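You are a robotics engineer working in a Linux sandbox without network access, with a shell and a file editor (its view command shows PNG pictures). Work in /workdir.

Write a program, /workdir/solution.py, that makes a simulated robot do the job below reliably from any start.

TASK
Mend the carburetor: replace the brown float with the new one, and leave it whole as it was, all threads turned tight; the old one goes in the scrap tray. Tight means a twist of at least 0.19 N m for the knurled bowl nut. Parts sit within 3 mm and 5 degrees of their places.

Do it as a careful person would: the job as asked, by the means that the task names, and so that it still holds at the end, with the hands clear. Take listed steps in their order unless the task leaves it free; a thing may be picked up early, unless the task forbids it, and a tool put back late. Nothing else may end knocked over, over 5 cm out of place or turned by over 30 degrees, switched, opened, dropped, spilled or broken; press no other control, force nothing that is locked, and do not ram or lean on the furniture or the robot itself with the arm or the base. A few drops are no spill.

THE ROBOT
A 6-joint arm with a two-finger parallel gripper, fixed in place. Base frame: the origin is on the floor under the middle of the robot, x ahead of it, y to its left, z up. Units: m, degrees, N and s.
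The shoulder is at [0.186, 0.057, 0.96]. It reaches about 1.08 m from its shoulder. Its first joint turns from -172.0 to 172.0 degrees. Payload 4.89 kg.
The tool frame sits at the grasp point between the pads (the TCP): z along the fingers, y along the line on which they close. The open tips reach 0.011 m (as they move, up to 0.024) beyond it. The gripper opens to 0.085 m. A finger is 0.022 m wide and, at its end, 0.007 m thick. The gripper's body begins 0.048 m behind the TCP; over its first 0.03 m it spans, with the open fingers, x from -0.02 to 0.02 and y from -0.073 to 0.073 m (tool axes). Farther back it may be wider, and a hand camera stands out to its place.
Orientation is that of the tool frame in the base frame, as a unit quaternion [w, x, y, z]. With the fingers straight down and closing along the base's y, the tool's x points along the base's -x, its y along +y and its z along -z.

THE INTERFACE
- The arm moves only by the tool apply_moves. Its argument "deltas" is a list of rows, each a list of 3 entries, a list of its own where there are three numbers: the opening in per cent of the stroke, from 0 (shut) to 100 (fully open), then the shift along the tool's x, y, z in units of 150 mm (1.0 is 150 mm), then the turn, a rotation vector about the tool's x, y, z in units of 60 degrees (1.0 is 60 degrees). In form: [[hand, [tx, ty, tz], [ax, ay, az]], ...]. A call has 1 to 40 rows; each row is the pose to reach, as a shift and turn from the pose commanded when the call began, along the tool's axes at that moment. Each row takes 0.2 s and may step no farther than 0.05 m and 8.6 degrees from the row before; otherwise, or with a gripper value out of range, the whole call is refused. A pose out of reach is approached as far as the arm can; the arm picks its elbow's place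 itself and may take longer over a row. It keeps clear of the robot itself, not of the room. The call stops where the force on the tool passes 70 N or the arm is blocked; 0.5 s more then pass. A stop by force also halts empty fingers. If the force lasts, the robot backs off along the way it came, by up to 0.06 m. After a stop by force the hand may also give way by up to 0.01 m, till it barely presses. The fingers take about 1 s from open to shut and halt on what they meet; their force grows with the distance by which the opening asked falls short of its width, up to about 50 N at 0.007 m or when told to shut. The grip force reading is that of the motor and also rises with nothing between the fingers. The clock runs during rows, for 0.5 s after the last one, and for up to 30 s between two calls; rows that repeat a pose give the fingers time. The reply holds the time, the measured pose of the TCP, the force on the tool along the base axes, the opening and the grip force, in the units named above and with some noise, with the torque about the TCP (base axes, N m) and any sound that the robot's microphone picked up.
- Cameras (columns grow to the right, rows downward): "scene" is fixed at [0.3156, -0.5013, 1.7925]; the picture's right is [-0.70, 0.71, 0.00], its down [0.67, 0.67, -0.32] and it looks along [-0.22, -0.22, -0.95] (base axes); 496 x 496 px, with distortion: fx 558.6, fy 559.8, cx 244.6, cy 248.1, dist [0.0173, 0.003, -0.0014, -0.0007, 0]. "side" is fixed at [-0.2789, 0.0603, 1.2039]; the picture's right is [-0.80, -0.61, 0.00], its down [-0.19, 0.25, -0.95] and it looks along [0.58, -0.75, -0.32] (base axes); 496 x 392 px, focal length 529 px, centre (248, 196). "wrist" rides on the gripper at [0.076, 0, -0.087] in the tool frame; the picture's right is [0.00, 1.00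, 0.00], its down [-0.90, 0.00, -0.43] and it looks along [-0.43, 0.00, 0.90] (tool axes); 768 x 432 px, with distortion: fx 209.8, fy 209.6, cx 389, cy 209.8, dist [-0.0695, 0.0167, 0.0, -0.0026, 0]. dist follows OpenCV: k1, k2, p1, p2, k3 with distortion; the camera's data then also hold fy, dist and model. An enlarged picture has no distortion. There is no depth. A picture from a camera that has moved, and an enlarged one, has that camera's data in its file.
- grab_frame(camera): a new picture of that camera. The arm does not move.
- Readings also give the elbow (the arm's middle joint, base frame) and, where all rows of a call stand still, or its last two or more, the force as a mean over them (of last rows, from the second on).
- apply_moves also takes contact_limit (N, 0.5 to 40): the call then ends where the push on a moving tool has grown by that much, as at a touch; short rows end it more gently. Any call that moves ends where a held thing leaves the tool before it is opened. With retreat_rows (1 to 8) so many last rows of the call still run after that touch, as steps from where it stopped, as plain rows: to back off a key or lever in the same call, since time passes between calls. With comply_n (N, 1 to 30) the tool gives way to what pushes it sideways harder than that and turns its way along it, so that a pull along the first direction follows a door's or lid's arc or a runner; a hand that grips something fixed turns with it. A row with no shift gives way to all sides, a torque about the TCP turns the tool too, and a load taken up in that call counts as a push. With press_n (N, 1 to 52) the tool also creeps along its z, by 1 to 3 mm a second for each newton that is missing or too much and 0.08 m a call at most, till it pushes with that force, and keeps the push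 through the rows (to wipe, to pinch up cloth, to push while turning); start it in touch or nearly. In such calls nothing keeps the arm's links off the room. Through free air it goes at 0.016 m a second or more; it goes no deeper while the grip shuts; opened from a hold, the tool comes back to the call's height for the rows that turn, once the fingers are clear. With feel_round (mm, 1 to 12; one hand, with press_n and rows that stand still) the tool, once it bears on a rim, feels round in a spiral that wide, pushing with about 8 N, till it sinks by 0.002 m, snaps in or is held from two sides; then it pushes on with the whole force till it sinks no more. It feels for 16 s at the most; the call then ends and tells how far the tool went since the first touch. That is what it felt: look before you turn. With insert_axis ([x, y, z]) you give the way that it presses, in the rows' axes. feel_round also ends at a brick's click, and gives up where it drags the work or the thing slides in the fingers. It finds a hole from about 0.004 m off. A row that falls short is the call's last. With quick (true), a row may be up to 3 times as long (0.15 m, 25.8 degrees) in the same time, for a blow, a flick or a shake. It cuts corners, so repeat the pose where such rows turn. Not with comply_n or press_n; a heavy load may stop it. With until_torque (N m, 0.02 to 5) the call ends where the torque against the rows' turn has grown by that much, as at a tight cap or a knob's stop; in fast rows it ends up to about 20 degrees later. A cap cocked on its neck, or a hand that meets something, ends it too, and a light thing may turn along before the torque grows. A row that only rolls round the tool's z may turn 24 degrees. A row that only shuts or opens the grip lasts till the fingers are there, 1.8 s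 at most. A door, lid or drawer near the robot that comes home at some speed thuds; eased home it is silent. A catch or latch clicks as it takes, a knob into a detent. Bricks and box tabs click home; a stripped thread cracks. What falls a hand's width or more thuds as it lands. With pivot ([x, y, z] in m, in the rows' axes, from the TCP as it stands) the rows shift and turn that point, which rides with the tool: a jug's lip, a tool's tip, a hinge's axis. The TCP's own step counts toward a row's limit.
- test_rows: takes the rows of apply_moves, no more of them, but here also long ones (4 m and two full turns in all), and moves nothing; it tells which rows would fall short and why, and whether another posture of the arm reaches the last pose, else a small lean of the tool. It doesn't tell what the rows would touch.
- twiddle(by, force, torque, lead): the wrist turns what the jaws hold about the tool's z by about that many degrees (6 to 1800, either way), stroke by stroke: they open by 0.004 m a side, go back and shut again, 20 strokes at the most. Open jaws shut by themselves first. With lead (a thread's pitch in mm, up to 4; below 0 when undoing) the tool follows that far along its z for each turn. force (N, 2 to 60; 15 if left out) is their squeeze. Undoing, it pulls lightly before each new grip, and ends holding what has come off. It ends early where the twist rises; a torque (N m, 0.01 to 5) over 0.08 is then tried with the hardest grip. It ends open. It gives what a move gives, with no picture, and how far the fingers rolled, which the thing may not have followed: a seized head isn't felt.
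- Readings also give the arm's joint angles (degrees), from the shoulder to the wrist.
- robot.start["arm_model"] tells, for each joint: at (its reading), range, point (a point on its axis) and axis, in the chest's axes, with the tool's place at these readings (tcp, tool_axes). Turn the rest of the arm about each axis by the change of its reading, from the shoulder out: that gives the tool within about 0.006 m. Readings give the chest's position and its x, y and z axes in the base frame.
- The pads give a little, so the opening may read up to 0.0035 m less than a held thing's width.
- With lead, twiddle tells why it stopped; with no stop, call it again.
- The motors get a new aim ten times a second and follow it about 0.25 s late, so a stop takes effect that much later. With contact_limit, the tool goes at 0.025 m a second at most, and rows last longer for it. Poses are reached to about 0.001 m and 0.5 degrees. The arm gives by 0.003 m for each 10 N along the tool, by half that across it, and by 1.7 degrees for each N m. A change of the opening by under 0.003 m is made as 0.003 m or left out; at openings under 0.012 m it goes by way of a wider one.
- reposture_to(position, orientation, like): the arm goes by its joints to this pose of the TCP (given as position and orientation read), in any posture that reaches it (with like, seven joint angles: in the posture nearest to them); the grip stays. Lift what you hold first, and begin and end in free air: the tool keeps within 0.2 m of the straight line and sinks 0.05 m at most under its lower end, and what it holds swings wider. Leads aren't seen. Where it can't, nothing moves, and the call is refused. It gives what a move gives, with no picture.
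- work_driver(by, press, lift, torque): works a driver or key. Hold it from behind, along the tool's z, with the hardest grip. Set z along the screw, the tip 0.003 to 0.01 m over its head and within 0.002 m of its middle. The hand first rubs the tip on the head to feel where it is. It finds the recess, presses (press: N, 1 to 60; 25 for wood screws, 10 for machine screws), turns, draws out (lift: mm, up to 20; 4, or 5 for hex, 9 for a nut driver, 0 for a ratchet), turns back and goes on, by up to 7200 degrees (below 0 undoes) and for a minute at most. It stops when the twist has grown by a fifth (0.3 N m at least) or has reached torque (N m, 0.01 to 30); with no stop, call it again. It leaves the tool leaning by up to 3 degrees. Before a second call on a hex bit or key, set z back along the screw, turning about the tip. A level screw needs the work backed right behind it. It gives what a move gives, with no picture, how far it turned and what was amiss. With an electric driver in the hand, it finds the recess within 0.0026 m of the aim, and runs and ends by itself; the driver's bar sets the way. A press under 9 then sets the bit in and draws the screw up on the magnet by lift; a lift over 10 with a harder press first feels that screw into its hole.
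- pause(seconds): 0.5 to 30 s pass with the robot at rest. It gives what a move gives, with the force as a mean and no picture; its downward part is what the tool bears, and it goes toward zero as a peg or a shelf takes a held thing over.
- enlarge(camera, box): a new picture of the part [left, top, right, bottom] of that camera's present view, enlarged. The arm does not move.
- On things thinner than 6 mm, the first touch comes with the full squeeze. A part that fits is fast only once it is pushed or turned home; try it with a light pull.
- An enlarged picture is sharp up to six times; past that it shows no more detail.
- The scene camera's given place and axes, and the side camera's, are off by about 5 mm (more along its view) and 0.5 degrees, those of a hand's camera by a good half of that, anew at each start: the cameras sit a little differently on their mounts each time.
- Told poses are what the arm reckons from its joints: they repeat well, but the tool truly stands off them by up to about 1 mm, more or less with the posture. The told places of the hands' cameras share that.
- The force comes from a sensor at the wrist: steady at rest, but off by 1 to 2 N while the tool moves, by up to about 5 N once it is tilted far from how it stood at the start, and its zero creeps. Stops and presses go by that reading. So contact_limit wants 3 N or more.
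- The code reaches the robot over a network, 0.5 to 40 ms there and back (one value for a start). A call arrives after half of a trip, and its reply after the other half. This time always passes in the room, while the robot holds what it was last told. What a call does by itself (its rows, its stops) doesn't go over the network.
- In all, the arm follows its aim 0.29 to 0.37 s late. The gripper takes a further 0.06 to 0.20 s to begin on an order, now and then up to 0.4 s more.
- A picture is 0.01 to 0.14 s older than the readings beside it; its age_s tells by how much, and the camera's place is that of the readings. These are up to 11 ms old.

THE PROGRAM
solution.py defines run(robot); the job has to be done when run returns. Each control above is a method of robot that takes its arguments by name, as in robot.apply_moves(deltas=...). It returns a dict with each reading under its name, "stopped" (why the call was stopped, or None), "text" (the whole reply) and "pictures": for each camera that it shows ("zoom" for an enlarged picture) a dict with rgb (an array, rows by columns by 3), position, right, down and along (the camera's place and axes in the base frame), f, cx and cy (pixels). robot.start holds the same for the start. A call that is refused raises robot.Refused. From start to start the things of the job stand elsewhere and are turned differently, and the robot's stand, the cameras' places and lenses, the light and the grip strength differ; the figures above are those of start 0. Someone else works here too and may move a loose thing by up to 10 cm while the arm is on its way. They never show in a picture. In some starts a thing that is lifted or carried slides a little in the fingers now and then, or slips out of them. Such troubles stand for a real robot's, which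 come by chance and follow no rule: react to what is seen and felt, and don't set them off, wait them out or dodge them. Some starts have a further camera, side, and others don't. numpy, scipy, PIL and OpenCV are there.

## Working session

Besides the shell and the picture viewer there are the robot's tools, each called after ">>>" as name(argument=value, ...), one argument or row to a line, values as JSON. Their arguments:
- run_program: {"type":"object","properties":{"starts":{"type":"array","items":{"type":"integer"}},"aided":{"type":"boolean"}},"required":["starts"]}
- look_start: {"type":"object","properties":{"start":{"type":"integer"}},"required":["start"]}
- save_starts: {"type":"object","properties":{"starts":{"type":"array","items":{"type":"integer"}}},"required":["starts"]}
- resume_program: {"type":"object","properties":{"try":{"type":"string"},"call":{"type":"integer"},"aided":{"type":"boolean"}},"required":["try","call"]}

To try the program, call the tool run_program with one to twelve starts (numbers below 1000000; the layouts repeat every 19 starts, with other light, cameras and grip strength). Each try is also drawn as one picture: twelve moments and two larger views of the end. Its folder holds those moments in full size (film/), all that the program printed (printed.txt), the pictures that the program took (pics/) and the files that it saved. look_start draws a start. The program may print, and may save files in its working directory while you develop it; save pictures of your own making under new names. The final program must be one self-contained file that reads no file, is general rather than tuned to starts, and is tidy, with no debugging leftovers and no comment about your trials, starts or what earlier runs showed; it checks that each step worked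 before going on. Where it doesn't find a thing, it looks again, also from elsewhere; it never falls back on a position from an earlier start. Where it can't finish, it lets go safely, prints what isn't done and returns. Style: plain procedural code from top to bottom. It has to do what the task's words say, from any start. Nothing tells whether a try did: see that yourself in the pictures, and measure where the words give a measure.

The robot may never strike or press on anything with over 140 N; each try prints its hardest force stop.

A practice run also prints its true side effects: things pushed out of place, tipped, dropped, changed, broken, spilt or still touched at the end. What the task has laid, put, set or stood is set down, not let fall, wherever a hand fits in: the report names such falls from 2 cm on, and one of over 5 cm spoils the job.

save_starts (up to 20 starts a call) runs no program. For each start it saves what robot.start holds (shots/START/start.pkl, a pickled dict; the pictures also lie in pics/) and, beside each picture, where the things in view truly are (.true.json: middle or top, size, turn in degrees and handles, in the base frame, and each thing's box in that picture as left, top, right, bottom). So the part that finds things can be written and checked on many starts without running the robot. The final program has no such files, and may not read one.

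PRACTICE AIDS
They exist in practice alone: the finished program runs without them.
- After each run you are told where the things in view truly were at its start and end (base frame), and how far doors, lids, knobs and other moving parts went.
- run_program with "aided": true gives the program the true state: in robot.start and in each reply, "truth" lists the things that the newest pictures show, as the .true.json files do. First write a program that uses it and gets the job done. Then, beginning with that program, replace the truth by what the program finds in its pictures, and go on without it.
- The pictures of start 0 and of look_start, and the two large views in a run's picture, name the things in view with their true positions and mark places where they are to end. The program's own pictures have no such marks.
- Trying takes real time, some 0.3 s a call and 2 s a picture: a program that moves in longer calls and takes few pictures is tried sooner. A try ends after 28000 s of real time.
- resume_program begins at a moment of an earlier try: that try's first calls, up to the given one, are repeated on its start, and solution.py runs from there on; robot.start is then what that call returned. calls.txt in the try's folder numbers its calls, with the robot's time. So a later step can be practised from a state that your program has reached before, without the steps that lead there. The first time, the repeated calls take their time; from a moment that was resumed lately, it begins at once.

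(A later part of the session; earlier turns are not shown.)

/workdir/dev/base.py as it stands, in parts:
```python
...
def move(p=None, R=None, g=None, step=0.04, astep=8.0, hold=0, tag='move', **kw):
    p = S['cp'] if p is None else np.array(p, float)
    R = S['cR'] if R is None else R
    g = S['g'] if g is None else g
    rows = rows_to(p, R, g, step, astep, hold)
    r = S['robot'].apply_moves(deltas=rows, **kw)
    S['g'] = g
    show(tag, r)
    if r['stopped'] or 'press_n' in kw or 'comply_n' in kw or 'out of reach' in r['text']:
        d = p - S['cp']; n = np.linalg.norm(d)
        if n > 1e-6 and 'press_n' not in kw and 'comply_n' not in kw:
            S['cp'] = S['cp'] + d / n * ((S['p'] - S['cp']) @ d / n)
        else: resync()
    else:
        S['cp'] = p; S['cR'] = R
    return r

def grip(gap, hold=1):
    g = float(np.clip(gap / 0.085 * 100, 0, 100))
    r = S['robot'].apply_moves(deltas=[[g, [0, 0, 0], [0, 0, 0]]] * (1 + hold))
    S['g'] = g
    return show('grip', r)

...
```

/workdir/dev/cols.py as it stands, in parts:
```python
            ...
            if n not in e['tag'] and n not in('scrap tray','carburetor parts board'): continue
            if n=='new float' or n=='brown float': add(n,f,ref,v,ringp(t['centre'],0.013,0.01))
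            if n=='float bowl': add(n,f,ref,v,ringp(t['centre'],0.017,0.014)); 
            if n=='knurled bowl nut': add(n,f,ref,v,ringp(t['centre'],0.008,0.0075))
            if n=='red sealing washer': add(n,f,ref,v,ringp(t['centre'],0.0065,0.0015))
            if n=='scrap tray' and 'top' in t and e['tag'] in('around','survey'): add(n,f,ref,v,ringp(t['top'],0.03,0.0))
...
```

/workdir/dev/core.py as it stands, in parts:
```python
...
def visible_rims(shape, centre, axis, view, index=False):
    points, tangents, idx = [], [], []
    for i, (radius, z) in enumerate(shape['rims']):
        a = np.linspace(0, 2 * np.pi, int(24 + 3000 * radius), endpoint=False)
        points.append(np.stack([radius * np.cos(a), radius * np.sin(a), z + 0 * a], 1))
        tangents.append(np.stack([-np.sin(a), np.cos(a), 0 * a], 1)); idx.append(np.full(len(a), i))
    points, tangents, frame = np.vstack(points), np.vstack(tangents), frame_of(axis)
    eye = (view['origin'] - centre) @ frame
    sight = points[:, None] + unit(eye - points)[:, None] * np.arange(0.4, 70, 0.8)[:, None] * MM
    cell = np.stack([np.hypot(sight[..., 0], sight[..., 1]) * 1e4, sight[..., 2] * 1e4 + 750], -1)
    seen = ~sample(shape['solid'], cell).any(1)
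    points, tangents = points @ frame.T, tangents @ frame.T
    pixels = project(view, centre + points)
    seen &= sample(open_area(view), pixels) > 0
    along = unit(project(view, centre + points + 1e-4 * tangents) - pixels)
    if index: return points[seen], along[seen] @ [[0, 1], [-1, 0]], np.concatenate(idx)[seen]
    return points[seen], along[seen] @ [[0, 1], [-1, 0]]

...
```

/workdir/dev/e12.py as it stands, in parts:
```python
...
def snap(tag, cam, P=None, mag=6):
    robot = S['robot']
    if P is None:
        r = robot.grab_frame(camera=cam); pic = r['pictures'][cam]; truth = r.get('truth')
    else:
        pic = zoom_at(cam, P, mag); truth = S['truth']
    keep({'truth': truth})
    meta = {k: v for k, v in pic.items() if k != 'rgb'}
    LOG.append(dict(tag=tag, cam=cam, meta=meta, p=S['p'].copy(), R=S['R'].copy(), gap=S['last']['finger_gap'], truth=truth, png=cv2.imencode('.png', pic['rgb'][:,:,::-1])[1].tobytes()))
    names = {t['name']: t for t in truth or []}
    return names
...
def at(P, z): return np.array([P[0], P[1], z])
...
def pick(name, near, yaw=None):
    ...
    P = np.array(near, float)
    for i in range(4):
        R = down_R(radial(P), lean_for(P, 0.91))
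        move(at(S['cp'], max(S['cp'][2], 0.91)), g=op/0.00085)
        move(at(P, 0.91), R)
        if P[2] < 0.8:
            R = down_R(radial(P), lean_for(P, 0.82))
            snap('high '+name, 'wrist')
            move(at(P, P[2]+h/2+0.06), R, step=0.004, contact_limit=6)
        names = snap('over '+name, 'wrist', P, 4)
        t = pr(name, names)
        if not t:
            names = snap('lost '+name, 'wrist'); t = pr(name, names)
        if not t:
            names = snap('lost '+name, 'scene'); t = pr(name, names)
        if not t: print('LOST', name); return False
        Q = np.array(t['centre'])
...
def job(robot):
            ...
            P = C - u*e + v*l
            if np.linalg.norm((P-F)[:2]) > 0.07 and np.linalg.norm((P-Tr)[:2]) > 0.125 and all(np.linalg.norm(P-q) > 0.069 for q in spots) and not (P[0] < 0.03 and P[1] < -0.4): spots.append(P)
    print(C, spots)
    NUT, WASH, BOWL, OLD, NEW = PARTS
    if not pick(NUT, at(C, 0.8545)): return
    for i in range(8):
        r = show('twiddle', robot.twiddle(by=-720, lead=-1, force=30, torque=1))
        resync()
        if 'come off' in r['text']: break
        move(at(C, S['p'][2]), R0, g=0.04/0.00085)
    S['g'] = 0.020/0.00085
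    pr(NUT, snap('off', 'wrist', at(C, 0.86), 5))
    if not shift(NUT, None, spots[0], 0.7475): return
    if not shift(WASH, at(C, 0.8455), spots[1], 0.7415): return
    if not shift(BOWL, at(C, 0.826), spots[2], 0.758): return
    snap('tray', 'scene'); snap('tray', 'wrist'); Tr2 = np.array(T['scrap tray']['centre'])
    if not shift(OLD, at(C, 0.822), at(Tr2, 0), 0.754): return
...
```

```bash
cd /workdir && sed -n '20,75p' runs/011_start3/printed.txt | cut -c1-120; grep -h "rose" runs/01[34]*/out.txt | cut -c100-420; grep -h -A3 "rose" runs/01[34]*/out.txt | grep ">>"
```

```text
-2 -56.3 [-0.03, -0.05, -0.02] [0.8, 2.9, 0.3] [-50.0] None None []
-2 -58.3 [-0.06, -0.16, -0.01] [0.1, 2.9, 0.5] [-48.0] None None []
-2 -60.5 [0.0, -0.05, 0.0] [1.2, 2.6, 0.4] [-46.0] None None []
3 -57.3 [0.01, 0.0, 0.03] [-0.1, 0.2, 0.8] [-49.0] None None []
3 -54.5 [0.03, -0.02, 0.04] [1.2, 2.2, 0.1] [-52.0] None None []
3 -51.3 [0.0, -0.11, 0.02] [0.6, 2.9, 0.4] [-55.0] None None []
3 -48.5 [0.0, -0.01, 0.01] [0.1, 0.2, 0.4] [-58.0] None None []
3 -45.4 [0.03, -0.03, 0.03] [-0.1, -0.3, 0.0] [-61.0] None None []
3 -42.2 [-0.02, 0.02, 0.04] [0.2, -0.1, -0.3] [-64.0] None None []
3 -39.4 [-0.01, -0.02, 0.03] [-0.2, -0.1, 0.3] [-67.0] None None []
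3 -36.2 [0.02, 0.07, 0.04] [0.5, -0.3, 0.3] [-70.0] None None []
3 -33.4 [0.06, -0.02, 0.04] [0.0, -0.5, 0.7] [-73.0] None None []
3 -30.3 [-0.01, -0.05, 0.05] [-0.3, -0.1, 0.1] [-76.0] None None []
3 -27.2 [0.03, -0.02, 0.06] [-0.1, -0.5, 0.1] [-79.0] None None []
3 -24.5 [0.01, 0.07, 0.07] [0.4, -0.3, 0.5] [-82.0] None None []
3 -21.5 [-0.02, 0.01, 0.07] [0.0, -0.1, 0.0] [-85.0] None None []
3 -18.5 [0.04, 0.1, 0.09] [0.7, -0.5, 0.5] [-88.0] None None []
3 -15.4 [-0.18, 0.0, 0.1] [-0.1, -0.1, 0.2] [-91.0] None None []
3 -12.6 [-0.17, 0.01, 0.09] [0.5, 0.0, -0.1] [-94.0] None None []
3 -9.7 [-0.02, -0.03, 0.14] [0.3, 0.4, 0.1] [-96.0] None None []
3 -6.7 [-0.07, 0.05, 0.23] [-0.4, -1.1, 0.6] [-99.0] None None []
3 -3.6 [0.1, -0.05, 0.15] [0.3, 0.2, 0.2] [-101.0] None None []
3 -0.6 [-0.24, -0.01, 0.12] [0.3, 0.4, 0.3] [-101.0] None None []
3 2.4 [-0.16, -0.01, 0.08] [0.4, 0.8, 0.5] [-101.0] None None []
3 5.4 [0.12, 0.02, 0.01] [-0.1, -0.9, 0.8] [-101.0] None None []
3 8.5 [0.16, -0.1, 0.12] [-0.7, -0.3, 0.2] [-101.0] None None []
3 11.5 [-0.03, -0.03, 0.17] [-0.1, 0.8, 0.7] [-103.0] None None []
3 14.2 [0.04, -0.07, 0.16] [-0.7, 0.7, 0.9] [-105.0] None None []
3 17.2 [0.09, -0.12, 0.18] [-1.2, 0.5, 1.0] [-107.0] None None []
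3 20.2 [0.04, 0.04, 0.2] [-1.4, -1.1, 1.3] [-110.0] None None []
3 23.2 [0.03, 0.06, 0.32] [-0.6, -1.3, 0.5] [-112.0] None None []
3 26.2 [0.01, 0.03, 0.29] [-1.0, -0.7, 1.0] [-114.0] None None []
3 28.9 [-0.14, 0.03, 0.32] [1.0, -0.1, 0.1] [-116.0] None None []
3 32.1 [-0.11, 0.07, 0.39] [1.2, -0.6, 0.0] [-119.0] None None []
3 35.3 [-0.08, 0.02, 0.31] [1.4, -0.5, 0.0] [-120.0] None None []
3 38.2 [-0.02, 0.08, 0.25] [-0.3, -0.5, 0.5] [-120.0] None None []
3 41.1 [-0.12, 0.16, 0.26] [1.3, 0.1, 0.1] [-120.0] None None []
3 44.1 [-0.08, 0.06, 0.24] [0.6, 0.4, 0.6] [-121.0] None None []
3 47.3 [-0.04, 0.07, 0.17] [0.9, -1.0, 0.3] [-121.0] None None []
3 50.3 [-0.03, 0.07, 0.16] [0.5, -0.2, 0.7] [-121.0] None None []
3 53.3 [0.0, 0.01, 0.1] [0.3, -0.4, 0.3] [-121.0] None None []
3 56.3 [-0.15, 0.03, 0.03] [0.6, 0.7, 0.2] [-121.0] None None []
3 59.6 [0.06, 0.05, 0.14] [-1.0, -0.4, -0.1] [-121.0] None None []
3 62.1 [-0.06, -0.14, 0.26] [0.4, -0.4, 0.1] [-121.0] None None []
3 65.3 [0.02, 0.01, 0.34] [-2.1, 0.8, 0.3] [-122.0] None None []
3 67.9 [-0.04, -0.17, 0.29] [-2.2, 1.1, 0.1] [-122.0] None None []
3 71.2 [-0.05, -0.12, 0.29] [0.3, -0.2, 0.4] [-123.0] None None []
3 74.3 [-0.02, -0.1, 0.24] [-1.8, 0.3, -0.3] [-123.0] None None []
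clock: 91.6
position: [0.7749, -0.0702, 0.8744]
orientation: [0.0, 0.711, 0.703, -0.001]
wrist_force: [-0.1, 0.2, -0.5]
mean force: [-0.58, 0.09, -0.43]
moment: [0.05, 0.08, 0.16]
finger_gap: 0.0248
gripper_force: 42.3
001]; wrist_force: [0.3, 0.1, -0.1]; mean force: [0.14, 0.0, -0.28]; moment: [-0.01, 0.04, -0.02]; finger_gap: 0.0361; gripper_force: 0.1; joint angles: [-22.4, 45.8, 0.0, 64.5, 110.5, 90.1, 12.0]; fingers rolled: 8.0; strokes: 2; stopped: the twist at the wrist rose to the torque asked for | stopped
0]; wrist_force: [-0.2, 0.8, 0.5]; mean force: [-0.26, 1.0, 0.28]; moment: [-0.1, -0.07, 0.0]; finger_gap: 0.0373; gripper_force: 0.0; joint angles: [-14.3, 51.2, 0.0, 54.7, 105.7, 90.0, -40.5]; fingers rolled: 25.0; strokes: 2; stopped: the twist at the wrist rose to the torque asked for | stopped
1]; wrist_force: [0.0, 0.1, 0.1]; mean force: [0.03, 0.08, 0.3]; moment: [0.02, 0.0, -0.02]; finger_gap: 0.036; gripper_force: 0.1; joint angles: [-24.2, 55.5, 0.0, 47.1, 102.7, 90.2, 13.2]; fingers rolled: 9.0; strokes: 2; stopped: the twist at the wrist rose to the torque asked for | stopped
001]; wrist_force: [0.0, 0.2, 0.5]; mean force: [-0.22, 0.03, 0.23]; moment: [-0.02, -0.01, -0.04]; finger_gap: 0.0372; gripper_force: 0.0; joint angles: [-15.3, 43.8, 0.0, 68.3, 111.8, 90.0, -38.0]; fingers rolled: 26.0; strokes: 2; stopped: the twist at the wrist rose to the torque asked for | stopped
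     >> knurled bowl nut ([0.825, -0.17, 0.854], 0, -109.0)  rel [ 0.5  0.2 24.1]
     >> knurled bowl nut ([0.875, -0.07, 0.854], 0, -109.0)  rel [ 0.1  0.1 23. ]
     >> knurled bowl nut ([0.875, -0.22, 0.854], 0, -113.0)  rel [ 0.5  0.  19.1]
     >> knurled bowl nut ([0.825, -0.07, 0.854], 0, -113.0)  rel [-0.4 -0.1 23.4]
```

```bash
mkdir -p /workdir/dev && cd /workdir && cat > dev/main.py <<'EOF'
"""Replace the brown float of a carburetor with the new one.

The nut, the washer and the bowl are taken off and parked on the bench, the brown float is set in
the scrap tray, and the new float, the bowl, the washer and the nut go on again. All of these parts
are round: each is found by its colour and measured by fitting its rims to an enlarged picture.
A part's place is the middle of its foot; the carburetor's is the middle of the deck that bears the bowl.
"""
import itertools
from types import SimpleNamespace

import cv2
import numpy as np
from scipy.spatial.transform import Rotation

MM = 0.001
UP = np.array([0.0, 0.0, 1.0])

# Colours: the lowest and the highest greenness, warmth and lightness, against those of the bench.
BENCH = ((-0.08, -0.28, -9), (0.15, 0.3, 9))
BRASS = ((-0.06, 0.5, -9), (0.25, 2.0, 9))
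BROWN = ((-0.33, 0.55, -9), (-0.02, 1.6, 0.15))
RED = ((-2.0, 0.5, -9), (-0.35, 3.0, 9))
BLACK = ((-0.33, -0.2, -9), (-0.09, 0.4, -0.4))
WHITE = ((-0.3, -0.15, 0.1), (-0.09, 0.38, 9))

# Half sections in mm: radius, and height over the part's foot.
NUT = [(3, 0), (7.2, 0), (7.2, 5.5), (12.37, 6.25), (12.37, 14.3), (11.9, 15), (3.25, 14.75)]
WASHER = [(3.38, 0.28), (9.03, 0.28), (9.03, 2.79), (3.38, 2.79)]
BOWL = [(24, 0), (26.55, 0), (26.55, 2), (25.4, 3.4), (25.4, 28.3), (22.5, 32), (6.5, 31.9), (5.45, 36.3),
        (3.5, 36.4), (3.5, 30), (24, 28)]
FLOAT = [(6.63, 0), (18, 0), (20.1, 2), (20.1, 18), (18.05, 20.1), (7.5, 20.2), (6.63, 19)]
BODY = [(0, -6), (28.5, -6), (28.5, -1.4), (27.5, -0.5), (27.5, 0), (3, 0), (3, 49), (2.05, 50.4), (0, 50.4)]

DECK_HEIGHT = 0.068         # over the bench
NUT_HOME = 0.039            # the foot of the tight nut, over the deck
NUT_TOP = 0.054             # over the deck
TRAVEL_HEIGHT = 0.102       # of the TCP, over the deck
TRAY_RIM, TRAY_FLOOR = 0.030, 0.004
TRAY_INSIDE = np.array([0.115, 0.085])
TIGHT, AIMED_TWIST = 0.19, 0.30     # N m

STROKE = 0.085
SWING_AXIS = np.array([0.06, 0.0, 0.0])
LEANS = (0, 6, 12, 18, 24, 30, -6, -12, -18, -24)
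CELL, CELLS = 0.003, 321    # the map of the bench round the carburetor


class Stuck(Exception):
    """The job cannot go on."""


# ---------------------------------------------------------------- geometry

def unit(vector):
    return vector / np.linalg.norm(vector, axis=-1, keepdims=True)


def turn(rotation_vector):
    return Rotation.from_rotvec(rotation_vector).as_matrix()


def at_level(point, z):
    return np.array([point[0], point[1], z])


def apart(a, b):
    """The distance in plan."""
    return np.linalg.norm((a - b)[..., :2], axis=-1)


def bearing(point):
    return np.arctan2(point[1] - SWING_AXIS[1], point[0] - SWING_AXIS[0])


def heading(angle):
    return np.array([np.cos(angle), np.sin(angle), 0.0])


def tool_axes(point, yaw=0.0, lean=0.0):
    """Fingers down over a point, the camera toward the robot; then leant outward and turned (degrees)."""
    leant = turn([0, -np.radians(lean), 0]) @ np.diag([-1.0, 1.0, -1.0])
    return turn(UP * (bearing(point) + np.radians(yaw))) @ leant


def frame_of(axis):
    """Three axes as columns, the given one last."""
    x = unit(np.cross(np.eye(3)[np.argmin(abs(axis))], axis))
    return np.stack([x, np.cross(axis, x), axis], 1)


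def circle(count):
    angles = np.linspace(0, 2 * np.pi, count, endpoint=False)
    return np.stack([np.cos(angles), np.sin(angles), 0 * angles], 1)


def hand_boxes(gap):
    """Opposite corners, in the tool frame, of boxes that enclose the gripper at this opening."""
    half = gap / 2
    tip = np.interp(gap, [0.025, 0.04, 0.052, 0.066, 0.085], [0.024, 0.0228, 0.021, 0.018, 0.011])
    boxes = [((-0.038, -0.038, -0.15), (0.038, 0.038, -0.072)), ((-0.02, -0.045, -0.08), (0.02, 0.045, -0.046))]
    for side in (-1, 1):
        boxes += [((-0.0115, side * (half - 0.0003), tip - 0.04), (0.0115, side * (half + 0.007), tip + 0.0005)),
                  ((-0.011, side * half, tip - 0.04), (0.011, side * (half + 0.015), tip - 0.005)),
                  ((-0.015, side * half, -0.05), (0.015, side * (half + 0.03), tip - 0.034)),
                  ((-0.02, side * (half - 0.001), -0.08), (0.02, side * (0.058 + 0.4 * half), tip - 0.05))]
    return boxes


# ---------------------------------------------------------------- pictures

def make_view(picture):
    """A picture with its camera; `free` marks the pixels that the hand does not cover."""
    free = np.zeros(picture['rgb'].shape[:2], np.uint8)
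    free[3:-3, 3:-3] = 1
    return dict(rgb=picture['rgb'], free=free, edges={}, origin=np.array(picture['position'], float),
                axes=np.array([picture['right'], picture['down'], picture['along']], float),
                focal=np.array([picture['f'], picture.get('fy', picture['f'])], float),
                centre=np.array([picture['cx'], picture['cy']], float),
                distortion=np.array(picture.get('dist', np.zeros(5)), float))


def remounted(view, error):
    """The view with its camera shifted and turned along its own axes."""
    return dict(view, origin=view['origin'] + error[:3] @ view['axes'], axes=turn(error[3:]) @ view['axes'])


def project(view, points):
    local = (points - view['origin']) @ view['axes'].T
    depth = np.maximum(local[..., 2], 0.005)
    x, y = local[..., 0] / depth, local[..., 1] / depth
    if view['distortion'].any():
        k1, k2, p1, p2, k3 = view['distortion']
        r2 = x * x + y * y
        radial = 1 + r2 * (k1 + r2 * (k2 + r2 * k3))
        x, y = (x * radial + 2 * p1 * x * y + p2 * (r2 + 2 * x * x),
                y * radial + 2 * p2 * x * y + p1 * (r2 + 2 * y * y))
    return np.clip(np.stack([x, y], -1) * view['focal'] + view['centre'], -20000, 20000)


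def ray(view, pixel):
    flat = ((np.array(pixel) - view['centre']) / view['focal']).reshape(1, 1, 2)
    return unit(np.append(cv2.undistortPoints(flat, np.eye(3), view['distortion']), 1) @ view['axes'])


def pixels_per_metre(view, point):
    return view['focal'][0] / np.linalg.norm(point - view['origin'])


def sample(image, pixels):
    flat = pixels.reshape(-1, pixels.shape[-2], 2).astype(np.float32)
    return cv2.remap(image, flat, None, cv2.INTER_LINEAR).reshape(pixels.shape[:-1] + image.shape[2:])


def cover(job, view, free, boxes):
    """Strike out the pixels behind boxes that ride with the tool."""
    for low, high in boxes:
        corners = job.place + np.array(list(itertools.product(*zip(low, high)))) @ job.axes.T
        cv2.fillConvexPoly(free, cv2.convexHull(project(view, corners).astype(np.int32)), 0)


def read_picture(job, camera, picture):
    """A view with the camera's known error taken out and its colours measured against the bench."""
    view = make_view(picture)
    if camera == 'wrist':
        view = remounted(view, job.mount_error)
        cover(job, view, view['free'], hand_boxes(job.gap))
    logs = np.log(cv2.GaussianBlur(view['rgb'].astype(np.float32), (0, 0), 0.7) + 4)
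    tints = logs @ np.float32([[-0.5, 1, 1 / 3], [1, 0, 1 / 3], [-0.5, -1, 1 / 3]])
    green = (tints[..., 0] > 0.09) & (abs(tints[..., 1] + 0.05) < 0.33)
    if green.mean() > 0.05:
        job.bench_tint[camera] = np.median(tints[green], 0)
    view['tints'] = tints - job.bench_tint.get(camera, np.float32([0.19, -0.05, 4.5]))
    return view


def look(job, camera):
    return read_picture(job, camera, job.robot.grab_frame(camera=camera)['pictures'][camera])


def look_closely(job, camera, point, radius):
    """An enlarged view that takes in a ball round the point."""
    lens = job.lenses[camera]
    if camera == 'wrist':
        lens = dict(lens, origin=job.place + job.axes @ lens['origin'], axes=lens['axes'] @ job.axes.T)
    size = np.array(lens['rgb'].shape[1::-1])
    half = size * np.clip(radius * pixels_per_metre(lens, point) / size[1], 1 / 12, 1 / 4)
    middle = np.clip(project(lens, point), half, size - half)
    box = [int(edge) for edge in (*(middle - half), *(middle + half))]
    return read_picture(job, camera, job.robot.enlarge(camera=camera, box=box)['pictures']['zoom'])


def colour_mask(view, colour):
    low, high = colour
    return ((view['tints'] > low) & (view['tints'] < high)).all(2).astype(np.float32) * view['free']


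# ---------------------------------------------------------------- fitting round shapes

def make_shape(sections, rims):
    """A body of revolution: its solid on a 0.1 mm grid, and the circular edges that show in pictures."""
    solid = np.zeros((1500, 400), np.uint8)
    for section in sections:
        cv2.fillPoly(solid, [np.round(np.array(section) * 10 + [0, 750]).astype(np.int32)], 1)
    rings = [(circle(int(24 + 3 * radius)), radius * MM, z * MM) for radius, z in rims]
    return dict(solid=cv2.erode(solid, np.ones((5, 5), np.uint8)),
                points=np.vstack([ring * radius + UP * z for ring, radius, z in rings]),
                tangents=np.vstack([np.cross(UP, ring) for ring, _, _ in rings]))


def visible_rims(shape, view, foot, axis):
    """The rim points that the camera sees, from the foot, and their normals in the picture."""
    frame = frame_of(axis)
    toward_eye = unit((view['origin'] - foot) @ frame - shape['points'])
    sight = shape['points'][:, None] + toward_eye[:, None] * np.arange(0.4, 70, 0.8)[:, None] * MM
    cells = np.stack([np.hypot(sight[..., 0], sight[..., 1]) * 1e4, sight[..., 2] * 1e4 + 750], -1)
    points, tangents = shape['points'] @ frame.T, shape['tangents'] @ frame.T
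    pixels = project(view, foot + points)
    seen = ~sample(shape['solid'], cells).any(1) & (sample(view['free'], pixels) > 0)
    along = unit((project(view, foot + points + 0.1 * MM * tangents) - pixels)[seen])
    return points[seen], along @ [[0, 1], [-1, 0]]


def edge_strength(view, blur, pixels, normals):
    """The contrast across the given normals, in all colours together."""
    if blur not in view['edges']:
        image = cv2.GaussianBlur(np.log(view['rgb'].astype(np.float32) + 25), (0, 0), blur)
        gx, gy = (cv2.Sobel(image, cv2.CV_32F, *order) * (0.31 * blur) for order in ((1, 0), (0, 1)))
        view['edges'][blur] = np.dstack([(gx * gx).mean(2), (gx * gy).mean(2), (gy * gy).mean(2)])
    tensor, nx, ny = sample(view['edges'][blur], pixels), normals[..., 0], normals[..., 1]
    return np.sqrt(np.maximum(tensor[..., 0] * nx * nx + 2 * tensor[..., 1] * nx * ny + tensor[..., 2] * ny * ny, 0))


def nearest_edges(view, points, normals, width):
    """How far along its normal the likeliest edge lies from each point, and how clear that edge is."""
    steps = np.linspace(-width, width, 41)
    across = normals[:, None] * steps[:, None] * pixels_per_metre(view, points.mean(0))
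    strength = edge_strength(view, 1.5, project(view, points)[:, None] + across, normals[:, None])
    strength = cv2.GaussianBlur(strength.astype(np.float32), (3, 3), 0)
    inner = strength[:, 1:-1]
    peaks = (inner > strength[:, :-2]) & (inner >= strength[:, 2:])
    best = (peaks * inner / (inner + 0.1) * np.exp(-1.5 * (steps[1:-1] / width) ** 2)).argmax(1) + 1
    before, top, after = (strength[np.arange(len(points)), best + k] for k in (-1, 0, 1))
    fraction = np.clip((before - after) / (2 * (before - 2 * top + after) - 1e-9), -0.5, 0.5)
    return steps[best] + fraction * (steps[1] - steps[0]), peaks.any(1) * np.clip((top - 0.02) / 0.08, 0, 1)


def refine(shape, views, foot, axis, leeway):
    """Draw the rims onto the edges of the views.

    `leeway` tells how far the foot (3), the axis (3) and the camera's mount (6) may be expected to
    be off; zeros hold them. The quality is the share of the visible rims that lies on edges.
    """
    leeway = np.pad(leeway, (0, 12 - len(leeway)))
    loose, change = np.flatnonzero(leeway), np.zeros(12)
    for width in np.array([1.5, 1.0, 0.7, 0.5, 0.5]) * MM:
        matrix, pull = np.eye(len(loose)), -change[loose] / leeway[loose]
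        place, hits, count = foot + change[:3], 0.0, 0
        for given in views:
            view = remounted(given, change[6:])
            points, normals = visible_rims(shape, view, place, turn(change[3:6]) @ axis)
            if len(points) < 12:
                continue
            offsets, weights = nearest_edges(view, place + points, normals, width)
            hits, count = hits + weights[abs(offsets) < 0.25 * MM].sum(), count + len(points)
            pixels, slopes = project(view, place + points), []
            for step in 0.01 * np.diag(leeway)[loose]:
                moved = project(remounted(given, (change + step)[6:]), place + step[:3] + points @ turn(step[3:6]).T)
                slopes.append(100 * ((moved - pixels) * normals).sum(1))
            slopes = np.array(slopes) / pixels_per_metre(view, place + points.mean(0))
            weights = weights / (1 + (offsets / (0.3 * width)) ** 2) / (0.4 * MM) ** 2
            matrix += (slopes * weights) @ slopes.T
            pull += (slopes * weights) @ offsets
        change[loose] += np.linalg.solve(matrix, pull) * leeway[loose]
    return SimpleNamespace(foot=foot + change[:3], axis=turn(change[3:6]) @ axis, mount_error=change[6:],
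                           quality=hits / max(count, 40))


def fit(shape, view, foot, across, deep, axis=UP, tilt=0.0):
    """The best fit within `across` of the foot sideways and `deep` along the line of sight."""
    points, normals = visible_rims(shape, view, foot, axis)
    if len(points) < 12:
        return SimpleNamespace(foot=foot, axis=axis, quality=0.0)
    line = foot + points.mean(0) - view['origin']
    distance, step = np.linalg.norm(line), max(0.5 * MM, across / 10)
    sideways = np.arange(-across, across + step / 2, step)
    depths = np.linspace(-deep, deep, 2 * int(deep / (0.022 * distance)) + 1)
    grid = np.array(list(itertools.product(sideways, sideways, depths)))
    shifts = grid @ frame_of(unit(line)).T
    blur = max(1.5, round(0.5 * step * view['focal'][0] / distance))
    strength = edge_strength(view, blur, project(view, foot + shifts[:, None] + points[::2]), normals[::2])
    merit, fits = (strength / (strength + 0.15)).mean(1), []
    for _ in range(3):
        best = merit.argmax()
        fits.append(refine(shape, [view], foot + shifts[best], axis, [0.03 * distance] * 3 + [np.radians(tilt)] * 3))
        merit[np.linalg.norm((grid - grid[best]) * [1, 1, 0.2], axis=1) < 2.2 * step] = 0
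    return max(fits, key=lambda found: found.quality)


def along_sight(view, foot, height, z):
    """Where a thing of this height, seen at this foot, is if it stands on level z."""
    line = foot + UP * 0.75 * height - view['origin']
    return foot + line * (z - foot[2]) / line[2]


# ---------------------------------------------------------------- the parts

def make_part(name, colour, section, rims, face, seat, hold, opening, squeeze):
    """All in mm: `face` is a ring on the part's top, `seat` the height over the deck at which it is set on
    the stud, `hold` that of the TCP over its foot; the fingers go from `opening` to `squeeze` on it."""
    radius, height = np.max(section, 0) * MM
    return SimpleNamespace(name=name, colour=colour, shape=make_shape([section], rims), radius=radius, height=height,
                           face=circle(36) * face[0] * MM + UP * face[1] * MM, seat=seat * MM, hold=hold * MM,
                           opening=opening * MM, squeeze=squeeze * MM, place=None)


def make_parts():
    return (make_part('bowl nut', BLACK, NUT, NUT[3:], (8, 15), 45, 28, 40, 20),
            make_part('sealing washer', RED, WASHER, WASHER, (6.5, 3), 36, 21.5, 28, 13.5),
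            make_part('float bowl', BRASS, BOWL, BOWL[2:9], (18, 32), 0, 31, 66, 47),
            make_part('brown float', BROWN, FLOAT, FLOAT, (13, 20), 4, 28, 54, 36),
            make_part('new float', WHITE, FLOAT, FLOAT, (13, 20), 4, 28, 54, 36))


def make_carburetor():
    nut = [(radius, z + NUT_HOME / MM) for radius, z in NUT]
    return make_shape([nut, BOWL, BODY], nut[3:] + BOWL[1:6] + BODY[1:4] + BODY[7:8])


def has_colour(view, part, foot, axis=UP):
    pixels = project(view, foot + part.face @ frame_of(axis).T)
    return sample(colour_mask(view, part.colour), pixels).sum() > 0.4 * max(sample(view['free'], pixels).sum(), 12)


def on_stud(job, place):
    return apart(place, job.deck) < 0.004


# ---------------------------------------------------------------- the map of the bench

def map_points(job, height):
    """The middles of the map's cells, so high over the bench."""
    y, x = (np.mgrid[:CELLS, :CELLS] - CELLS // 2) * CELL
    return np.dstack([job.deck[0] + x, job.deck[1] + y, np.full_like(x, job.bench + height)])


def map_cells(job, points):
    return (points - job.deck)[..., :2] / CELL + CELLS // 2


def disc(radius):
    size = 2 * int(round(radius / CELL)) + 1
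    return cv2.getStructuringElement(cv2.MORPH_ELLIPSE, (size, size))


def note_bench(job, view):
    """Enter in the map where this view shows bare bench and where it does not."""
    points, free = map_points(job, 0), view['free'].copy()
    if job.held:
        cover(job, view, free, [((-0.03, -0.03, -0.008), (0.03, 0.03, 0.038))])
    pixels = project(view, points)
    seen = (sample(free, pixels) > 0) & (apart(points, view['origin']) < 1.3 * (view['origin'][2] - job.bench))
    job.bare[seen] = sample(colour_mask(view, BENCH), pixels)[seen] > 0.5


def bench_heights(job, without=None):
    """How high the things on the bench may stand: a broad thing is taken to rise steeply from its edge."""
    points = map_points(job, 0)
    covered = cv2.morphologyEx(1 - job.bare, cv2.MORPH_OPEN, disc(CELL))
    if without:
        covered[apart(points, without.place) < without.radius + 0.008] = 0
    depth = cv2.distanceTransform(covered, cv2.DIST_L2, 5) * CELL
    broad = cv2.distanceTransform(np.uint8(depth < 0.085), cv2.DIST_L2, 5) * CELL < 0.11
    heights = covered * np.where(broad, np.minimum(0.03 + 2.2 * depth, 0.28), 0.032)
    if job.tray:
        heights[in_tray(job, points, 0)] = 0
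    from_stud = apart(points, job.deck)
    heights[from_stud < 0.05] = DECK_HEIGHT + 0.008
    heights[from_stud < 0.028] = DECK_HEIGHT + NUT_TOP
    return np.float32(heights)


def in_tray(job, points, margin):
    return (abs((points - job.tray.place) @ job.tray.sides.T) < TRAY_INSIDE / 2 - margin).all(-1)


def spot_part(job, view, part):
    """Places on the bench at which the view shows something of the part's colour and size."""
    mask = sample(colour_mask(view, part.colour), project(view, map_points(job, 0.7 * part.height)))
    y, x = np.mgrid[-16:17, -16:17] * CELL
    radius = np.hypot(x, y)
    inner, outer = radius < 0.9 * part.radius, abs(radius - part.radius - 0.012) < 0.004
    score = cv2.filter2D(mask, -1, np.float32(inner / inner.sum() - outer / outer.sum()))
    score[bench_heights(job) > DECK_HEIGHT + NUT_TOP] = 0
    peaks = (score > 0.35) & (score == cv2.dilate(score, disc(0.02)))
    places = map_points(job, 0)[peaks]
    merit = score[peaks] - (0 if part.place is None else apart(places, part.place))
    return list(places[np.argsort(-merit)[:3]])


def spot_tray(job, view):
    """The red thing of the tray's size, with the directions of its long and its short side."""
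    points = map_points(job, TRAY_RIM)
    mask = np.uint8(sample(colour_mask(view, RED), project(view, points)) > 0.5)
    mask = cv2.morphologyEx(mask, cv2.MORPH_CLOSE, disc(2 * CELL))
    for outline in cv2.findContours(mask, cv2.RETR_EXTERNAL, cv2.CHAIN_APPROX_NONE)[0]:
        middle, size, angle = cv2.minAreaRect(outline)
        if (abs(np.sort(size)[::-1] * CELL - TRAY_INSIDE - 0.02) < 0.018).all():
            angle = np.radians(angle + (90 if size[0] < size[1] else 0))
            place = at_level(points[0, 0, :2] + np.array(middle) * CELL, job.bench + TRAY_FLOOR)
            return SimpleNamespace(place=place, sides=np.array([heading(angle), heading(angle + np.pi / 2)]))
    return None


# ---------------------------------------------------------------- the arm

def note(job, reply):
    w, x, y, z = reply['orientation']
    job.place, job.axes = np.array(reply['position'], float), Rotation.from_quat([x, y, z, w]).as_matrix()
    job.gap, job.force, job.twist = reply['finger_gap'], np.array(reply['wrist_force']), reply['moment'][2]


def trust_readings(job, share=1.0):
    """Bring the pose that the arm is believed to aim at toward the measured one."""
    job.aim_place = job.aim_place + share * (job.place - job.aim_place)
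    job.aim_axes = turn(share * Rotation.from_matrix(job.axes @ job.aim_axes.T).as_rotvec()) @ job.aim_axes


def change_to(job, place, axes):
    """The shift (m) and the turn (degrees) to a pose, along the tool's axes."""
    return ((place - job.aim_place) @ job.aim_axes,
            Rotation.from_matrix(job.aim_axes.T @ axes).as_rotvec(degrees=True))


def make_row(job, shift, rotation):
    return [float(100 * job.opening / STROKE), (shift / 0.15).tolist(), (rotation / 60).tolist()]


def move(job, place=None, axes=None, opening=None, touch=None):
    """Move in a straight line, with `touch` only until the push has grown by so many N; tell if it got there."""
    place = job.aim_place if place is None else place
    axes = job.aim_axes if axes is None else axes
    job.opening = job.opening if opening is None else opening
    shift, rotation = change_to(job, place, axes)
    step = touch * 0.7 * MM if touch else 0.02 if job.held else 0.04
    count = int(np.clip(np.ceil(max(np.linalg.norm(shift) / step, np.linalg.norm(rotation) / 8)), 1, 39))
    rows = [make_row(job, shift * k / count, rotation * k / count) for k in (*range(1, count + 1), count)]
    reply = job.robot.apply_moves(deltas=rows, **({'contact_limit': touch} if touch else {}))
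    note(job, reply)
    if not reply['stopped'] and 'out of reach' not in reply['text']:
        job.aim_place, job.aim_axes = place, axes
        trust_readings(job, 0 if touch or not shift.any() else 0.3)
        return True
    if "on the row's line" in reply['text'] and shift.any():
        line = unit(place - job.aim_place)
        job.aim_place = job.aim_place + line * ((job.place - job.aim_place) @ line)
    else:
        trust_readings(job)
    if 'left the tool' in reply['text']:
        lose(job)
    return False


def lower(job, place):
    """Go down to a place, the last stretch gently, and stop at a touch; tell if it got there."""
    if job.aim_place[2] > place[2] + 0.05 and not move(job, place + UP * 0.035, touch=8):
        return False
    return move(job, place, touch=4)


def rise(job):
    """Go straight up to the height at which the hand and what it holds clear the carburetor."""
    level = job.deck[2] + TRAVEL_HEIGHT
    return job.aim_place[2] > level - 0.004 or move(job, at_level(job.aim_place, level))


def routes(start, end):
    """Ways across: straight, or swinging round the robot at the one or the other end's distance."""
    yield [end]
    swing = (bearing(end) - bearing(start) + np.pi) % (2 * np.pi) - np.pi
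    angles = bearing(start) + np.linspace(0, swing, 2 + int(abs(swing) / 0.3))
    for point in (start, end):
        arc = [at_level(SWING_AXIS + apart(point, SWING_AXIS) * heading(angle), point[2]) for angle in angles]
        yield arc[1:] + [end] if point is start else arc


def plan(job, place, axes, beyond=()):
    """Poses that lead to this one and from which the arm can go on to the places beyond, or None."""
    rotation = Rotation.from_matrix(axes @ job.aim_axes.T).as_rotvec()
    for route in routes(job.aim_place, place):
        poses = [(point, turn(rotation * (k + 1) / len(route)) @ job.aim_axes) for k, point in enumerate(route)]
        rows = [make_row(job, *change_to(job, *pose)) for pose in poses + [(point, axes) for point in beyond]]
        verdict = job.robot.test_rows(deltas=rows)['text']
        if 'short by' not in verdict:
            return poses
        if 'body' not in verdict:
            break
    return None


def travel(job, place, axes):
    """Rise and go across to a pose in free air; tell if it got there."""
    poses = rise(job) and plan(job, place, axes)
    return bool(poses) and all(move(job, *pose) for pose in poses)


def clash(job, heights, place, axes, gap):
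    """How deep the hand would reach into the things on the bench; coming near them counts a little."""
    boxes = hand_boxes(gap) + [((0.06, -0.016, -0.115), (0.1, 0.016, -0.08))]
    lattice = np.vstack([list(itertools.product(*np.linspace(low, high, 4).T)) for low, high in boxes])
    points = place + lattice @ axes.T
    over_bench = np.maximum(points[:, 2] - job.bench, 0)
    return sum(weight * np.maximum(sample(grown, map_cells(job, points)) - over_bench, 0).max()
               for weight, grown in zip((1.0, 0.2), heights))


def hover(job, point, offset, gap, leans=LEANS, without=None):
    """Go over a point that is to lie at `offset` in the tool frame, with the hand turned for the most room.

    Returns the tool's axes, or None where the arm did not get there.
    """
    if not rise(job):
        return None
    heights = bench_heights(job, without)
    heights = [cv2.dilate(heights, disc(margin)) for margin in (0.003, 0.012)]
    options = []
    for yaw, lean in itertools.product(range(-90, 91, 15), leans):
        axes = tool_axes(point, yaw, lean)
        place = point - axes @ offset
        depth = 0 if on_stud(job, point) else clash(job, heights, place, axes, gap)
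        options.append((depth + abs(yaw) * 0.02 * MM + abs(lean) * 0.5 * MM, place, axes))
    for _, place, axes in sorted(options, key=lambda option: option[0]):
        above = at_level(place, job.deck[2] + TRAVEL_HEIGHT)
        poses = plan(job, above, axes, [above + 0.008 * heading(bearing(above)), place])
        if poses:
            return axes if all(move(job, *pose) for pose in poses) else None
    return None


def wrist_views(job, point):
    """Wide views of the wrist camera: toward a point, and then from ever other places round it."""
    outward, left = heading(bearing(point)), heading(bearing(point) + np.pi / 2)
    for back, aside in ((0.1, 0), (0.1, 0.1), (0.1, -0.1), (0.22, 0.1), (0.1, 0.25), (0.1, -0.25), (0.22, -0.1)):
        place = at_level(point - back * outward + aside * left, job.deck[2] + TRAVEL_HEIGHT + 0.12)
        if travel(job, place, tool_axes(place)):
            yield look(job, 'wrist')


def search_views(job, point):
    """Views in which to seek something: from where the arm is, then from elsewhere and with the scene camera."""
    for view in itertools.chain([look(job, 'wrist')], wrist_views(job, point)):
        note_bench(job, view)
        yield view
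        yield look(job, 'scene')


# ---------------------------------------------------------------- finding the carburetor

def spot_carburetor(job, camera, view):
    """The deck's place, if one of the brass things that stand free on the bench proves to be the carburetor."""
    bench, guesses = colour_mask(view, BENCH), []
    brass = cv2.morphologyEx(np.uint8(colour_mask(view, BRASS)), cv2.MORPH_OPEN, np.ones((2, 2), np.uint8))
    for outline in cv2.findContours(brass, cv2.RETR_EXTERNAL, cv2.CHAIN_APPROX_NONE)[0]:
        middle, radius = cv2.minEnclosingCircle(outline)
        if radius > 6:
            bench_round = sample(bench, middle + 2.8 * radius * circle(48)[:, :2]).mean()
            guesses.append((bench_round, view['origin'] + ray(view, middle) * view['focal'][0] * 0.027 / radius))
    for _, bowl in sorted(guesses, key=lambda guess: -guess[0])[:4]:
        close = look_closely(job, camera, bowl, 0.05)
        found = fit(job.carburetor, close, bowl - UP * 0.022, 0.012, 0.25 * np.linalg.norm(bowl - view['origin']))
        if found.quality > 0.4 and has_colour(close, job.nut, found.foot + UP * NUT_HOME):
            return found.foot
    return None


def find_carburetor(job):
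    """Find it roughly, swinging the arm out of the way where need be; returns the view that shows it."""
    start = job.aim_place
    for swing in (0, 0.5, -0.5, 1.0, -1.0):
        place = SWING_AXIS + turn(UP * swing) @ (start - SWING_AXIS)
        poses = plan(job, place, tool_axes(place)) if swing else []
        if poses is not None and all(move(job, *pose) for pose in poses):
            for camera in ('scene', 'wrist'):
                view = look(job, camera)
                job.deck = spot_carburetor(job, camera, view)
                if job.deck is not None:
                    return view
    raise Stuck('the carburetor was not found')


def view_carburetor(job, across, deep):
    view = look_closely(job, 'wrist', job.deck + UP * 0.035, 0.03 + across)
    return view, fit(job.carburetor, view, job.deck, across, deep)


def approach_carburetor(job):
    """Come over the nut by two ever nearer looks, and take its height by a touch; returns a wide view."""
    for wide in wrist_views(job, job.deck):
        _, found = view_carburetor(job, 0.02, 0.04)
        if found.quality > 0.4:
            break
    else:
        raise Stuck('the wrist camera does not see the carburetor')
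    job.deck = found.foot
    if not travel(job, job.deck + UP * (TRAVEL_HEIGHT + 0.015), tool_axes(job.deck)):
        raise Stuck('the carburetor is out of reach')
    _, found = view_carburetor(job, 0.012, 0.018)
    job.deck = found.foot
    move(job, at_level(job.deck, job.aim_place[2]), opening=0.012)
    move(job)
    tips_on_nut = job.deck + UP * (NUT_TOP + 0.024)
    if found.quality < 0.4 or move(job, tips_on_nut - UP * 0.02, touch=4) or job.place[2] > tips_on_nut[2] + 0.02:
        raise Stuck('the top of the nut was not felt')
    job.deck = at_level(job.deck, job.place[2] - NUT_TOP - 0.024)
    job.bench = job.deck[2] - DECK_HEIGHT
    return wide


def calibrate(job):
    """Look at the carburetor with the hand turned three ways: that gives its place and the camera's error."""
    views, feet, wide = [], [], []
    rise(job)
    for yaw, height in ((-70, 0), (70, 0), (0, 0.04), (0, 0)):
        if move(job, job.deck + UP * (TRAVEL_HEIGHT + height), tool_axes(job.deck, yaw), opening=STROKE):
            view, found = view_carburetor(job, 0.01, 0.015)
            if found.quality > 0.4:
                views.append(view)
                feet.append(found.foot)
            if not height:
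                wide.append(look(job, 'wrist'))
    if len(views) < 3:
        raise Stuck('the carburetor could not be measured')
    matrix = np.vstack([np.hstack([np.eye(3)[:, :2], -view['axes'].T]) for view in views])
    first = np.linalg.lstsq(matrix, np.concatenate(feet - job.deck), rcond=None)[0]
    rough_error = np.concatenate([first[2:], np.zeros(3)])
    found = refine(job.carburetor, [remounted(view, rough_error) for view in views], job.deck + at_level(first, 0),
                   UP, [0.003, 0.003, 0, 0, 0, 0, 0.003, 0.003, 0.003, 0.005, 0.005, 0.005])
    if found.quality < 0.4:
        raise Stuck('the views of the carburetor do not agree')
    job.deck, job.mount_error = found.foot, rough_error + found.mount_error
    return wide


def survey(job):
    """Measure the carburetor and map the bench round it."""
    first = find_carburetor(job)
    rough_deck = job.deck
    wide = [approach_carburetor(job)] + calibrate(job)
    first['origin'] = first['origin'] + job.deck - along_sight(first, rough_deck, NUT_TOP, job.deck[2])
    bare = job.bare.copy()
    for view in [first] + [remounted(view, job.mount_error) for view in wide]:
        note_bench(job, view)
        bare |= job.bare
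    job.bare = bare
    return first


# ---------------------------------------------------------------- finding and taking a part

def measure(job, part, guess, across=0.008):
    """Look closely for the part near a guess; if it is there, note its place and return the fit."""
    view = look_closely(job, 'wrist', guess + UP * part.height / 2, part.radius + part.height / 4 + across + 0.002)
    found = fit(part.shape, view, guess, across, 0.012)
    if found.quality < 0.45 or not has_colour(view, part, found.foot):
        return None
    part.place = found.foot
    if on_stud(job, found.foot):
        line = found.foot + UP * 0.75 * part.height - view['origin']
        slide = (job.deck - found.foot)[:2] @ line[:2] / (line[:2] @ line[:2])
        part.place = at_level(job.deck, found.foot[2] + slide * line[2])
    elif found.foot[2] < job.bench + 0.008:
        floor = TRAY_FLOOR if job.tray and in_tray(job, found.foot, 0) else 0
        part.place = along_sight(view, found.foot, part.height, job.bench + floor)
    return found


def grip_offset(part):
    """Where the middle of the part is to lie in the tool frame."""
    return np.array([0, 0, part.hold - part.height / 2])


def hover_to_take(job, part):
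    return hover(job, part.place + UP * part.height / 2, grip_offset(part), part.opening, without=part)


def inspect(job, part, guess):
    """Go over a guess and tell whether the part is there."""
    part.place = guess
    if hover_to_take(job, part) is None:
        return False
    if not on_stud(job, guess):
        note_bench(job, look(job, 'wrist'))
    return measure(job, part, guess) is not None


def find(job, part):
    """Find the part: where it was last, else wherever a view shows something like it, else on the stud."""
    last, tried = part.place, []
    rise(job)
    move(job, opening=part.opening)
    if last is not None and inspect(job, part, last):
        return
    for view in search_views(job, job.deck if last is None else last):
        part.place = last
        for guess in spot_part(job, view, part) + [job.deck + UP * part.seat] * (last is not None):
            if all(apart(guess, other) > 0.005 for other in tried):
                tried.append(guess)
                if inspect(job, part, guess):
                    return
    raise Stuck(f'the {part.name} was not found')


def twiddle(job, **how):
    reply = job.robot.twiddle(**how)
    note(job, reply)
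    trust_readings(job)
    job.opening = job.gap
    return reply['text']


def unscrew(job):
    """Turn the nut, which lies between the open fingers, off the stud; it ends in the grip."""
    for _ in range(8):
        if 'come off' in twiddle(job, by=-720, lead=-1, force=30, torque=1):
            job.nut.place = at_level(job.deck, job.place[2] - job.nut.hold)
            return
        move(job, at_level(job.deck, job.aim_place[2]), tool_axes(job.deck), job.nut.opening)
    raise Stuck('the bowl nut does not come off')


def take(job, part):
    """Grip the part where it has just been measured, and tell whether it is held."""
    axes, seen = hover_to_take(job, part), part.place
    if axes is None:
        return False
    place = seen + UP * part.height / 2 - axes @ grip_offset(part)
    tips_on_ground = part.height < 0.006 and not on_stud(job, seen)
    lower(job, place - UP * 0.004 * tips_on_ground)
    if job.place[2] > place[2] + 0.006 or not measure(job, part, seen, 0.005) or apart(part.place, seen) > 0.003:
        return False
    screwed = part is job.nut and on_stud(job, seen)
    if screwed:
        unscrew(job)
    move(job, opening=part.squeeze)
    found = part.squeeze + 0.0015 < job.gap < 2 * part.radius + 0.003 and measure(job, part, part.place, 0.006)
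    if not found:
        move(job, opening=part.opening)
        return False
    job.held = SimpleNamespace(part=part, offset=(part.place - job.place) @ job.axes, axis=UP @ job.axes,
                               seen=(found.foot - job.place) @ job.axes)
    return True


def lose(job):
    """Note that the held part has slipped out, and let it come to rest."""
    if job.held:
        part, job.held = job.held.part, None
        print(f'The {part.name} slipped out of the fingers.')
        over_stud = apart(job.place, job.deck) < 0.015
        part.place = job.deck + UP * part.seat if over_stud else at_level(job.place, job.bench)
        job.robot.pause(seconds=2)


def check_hold(job):
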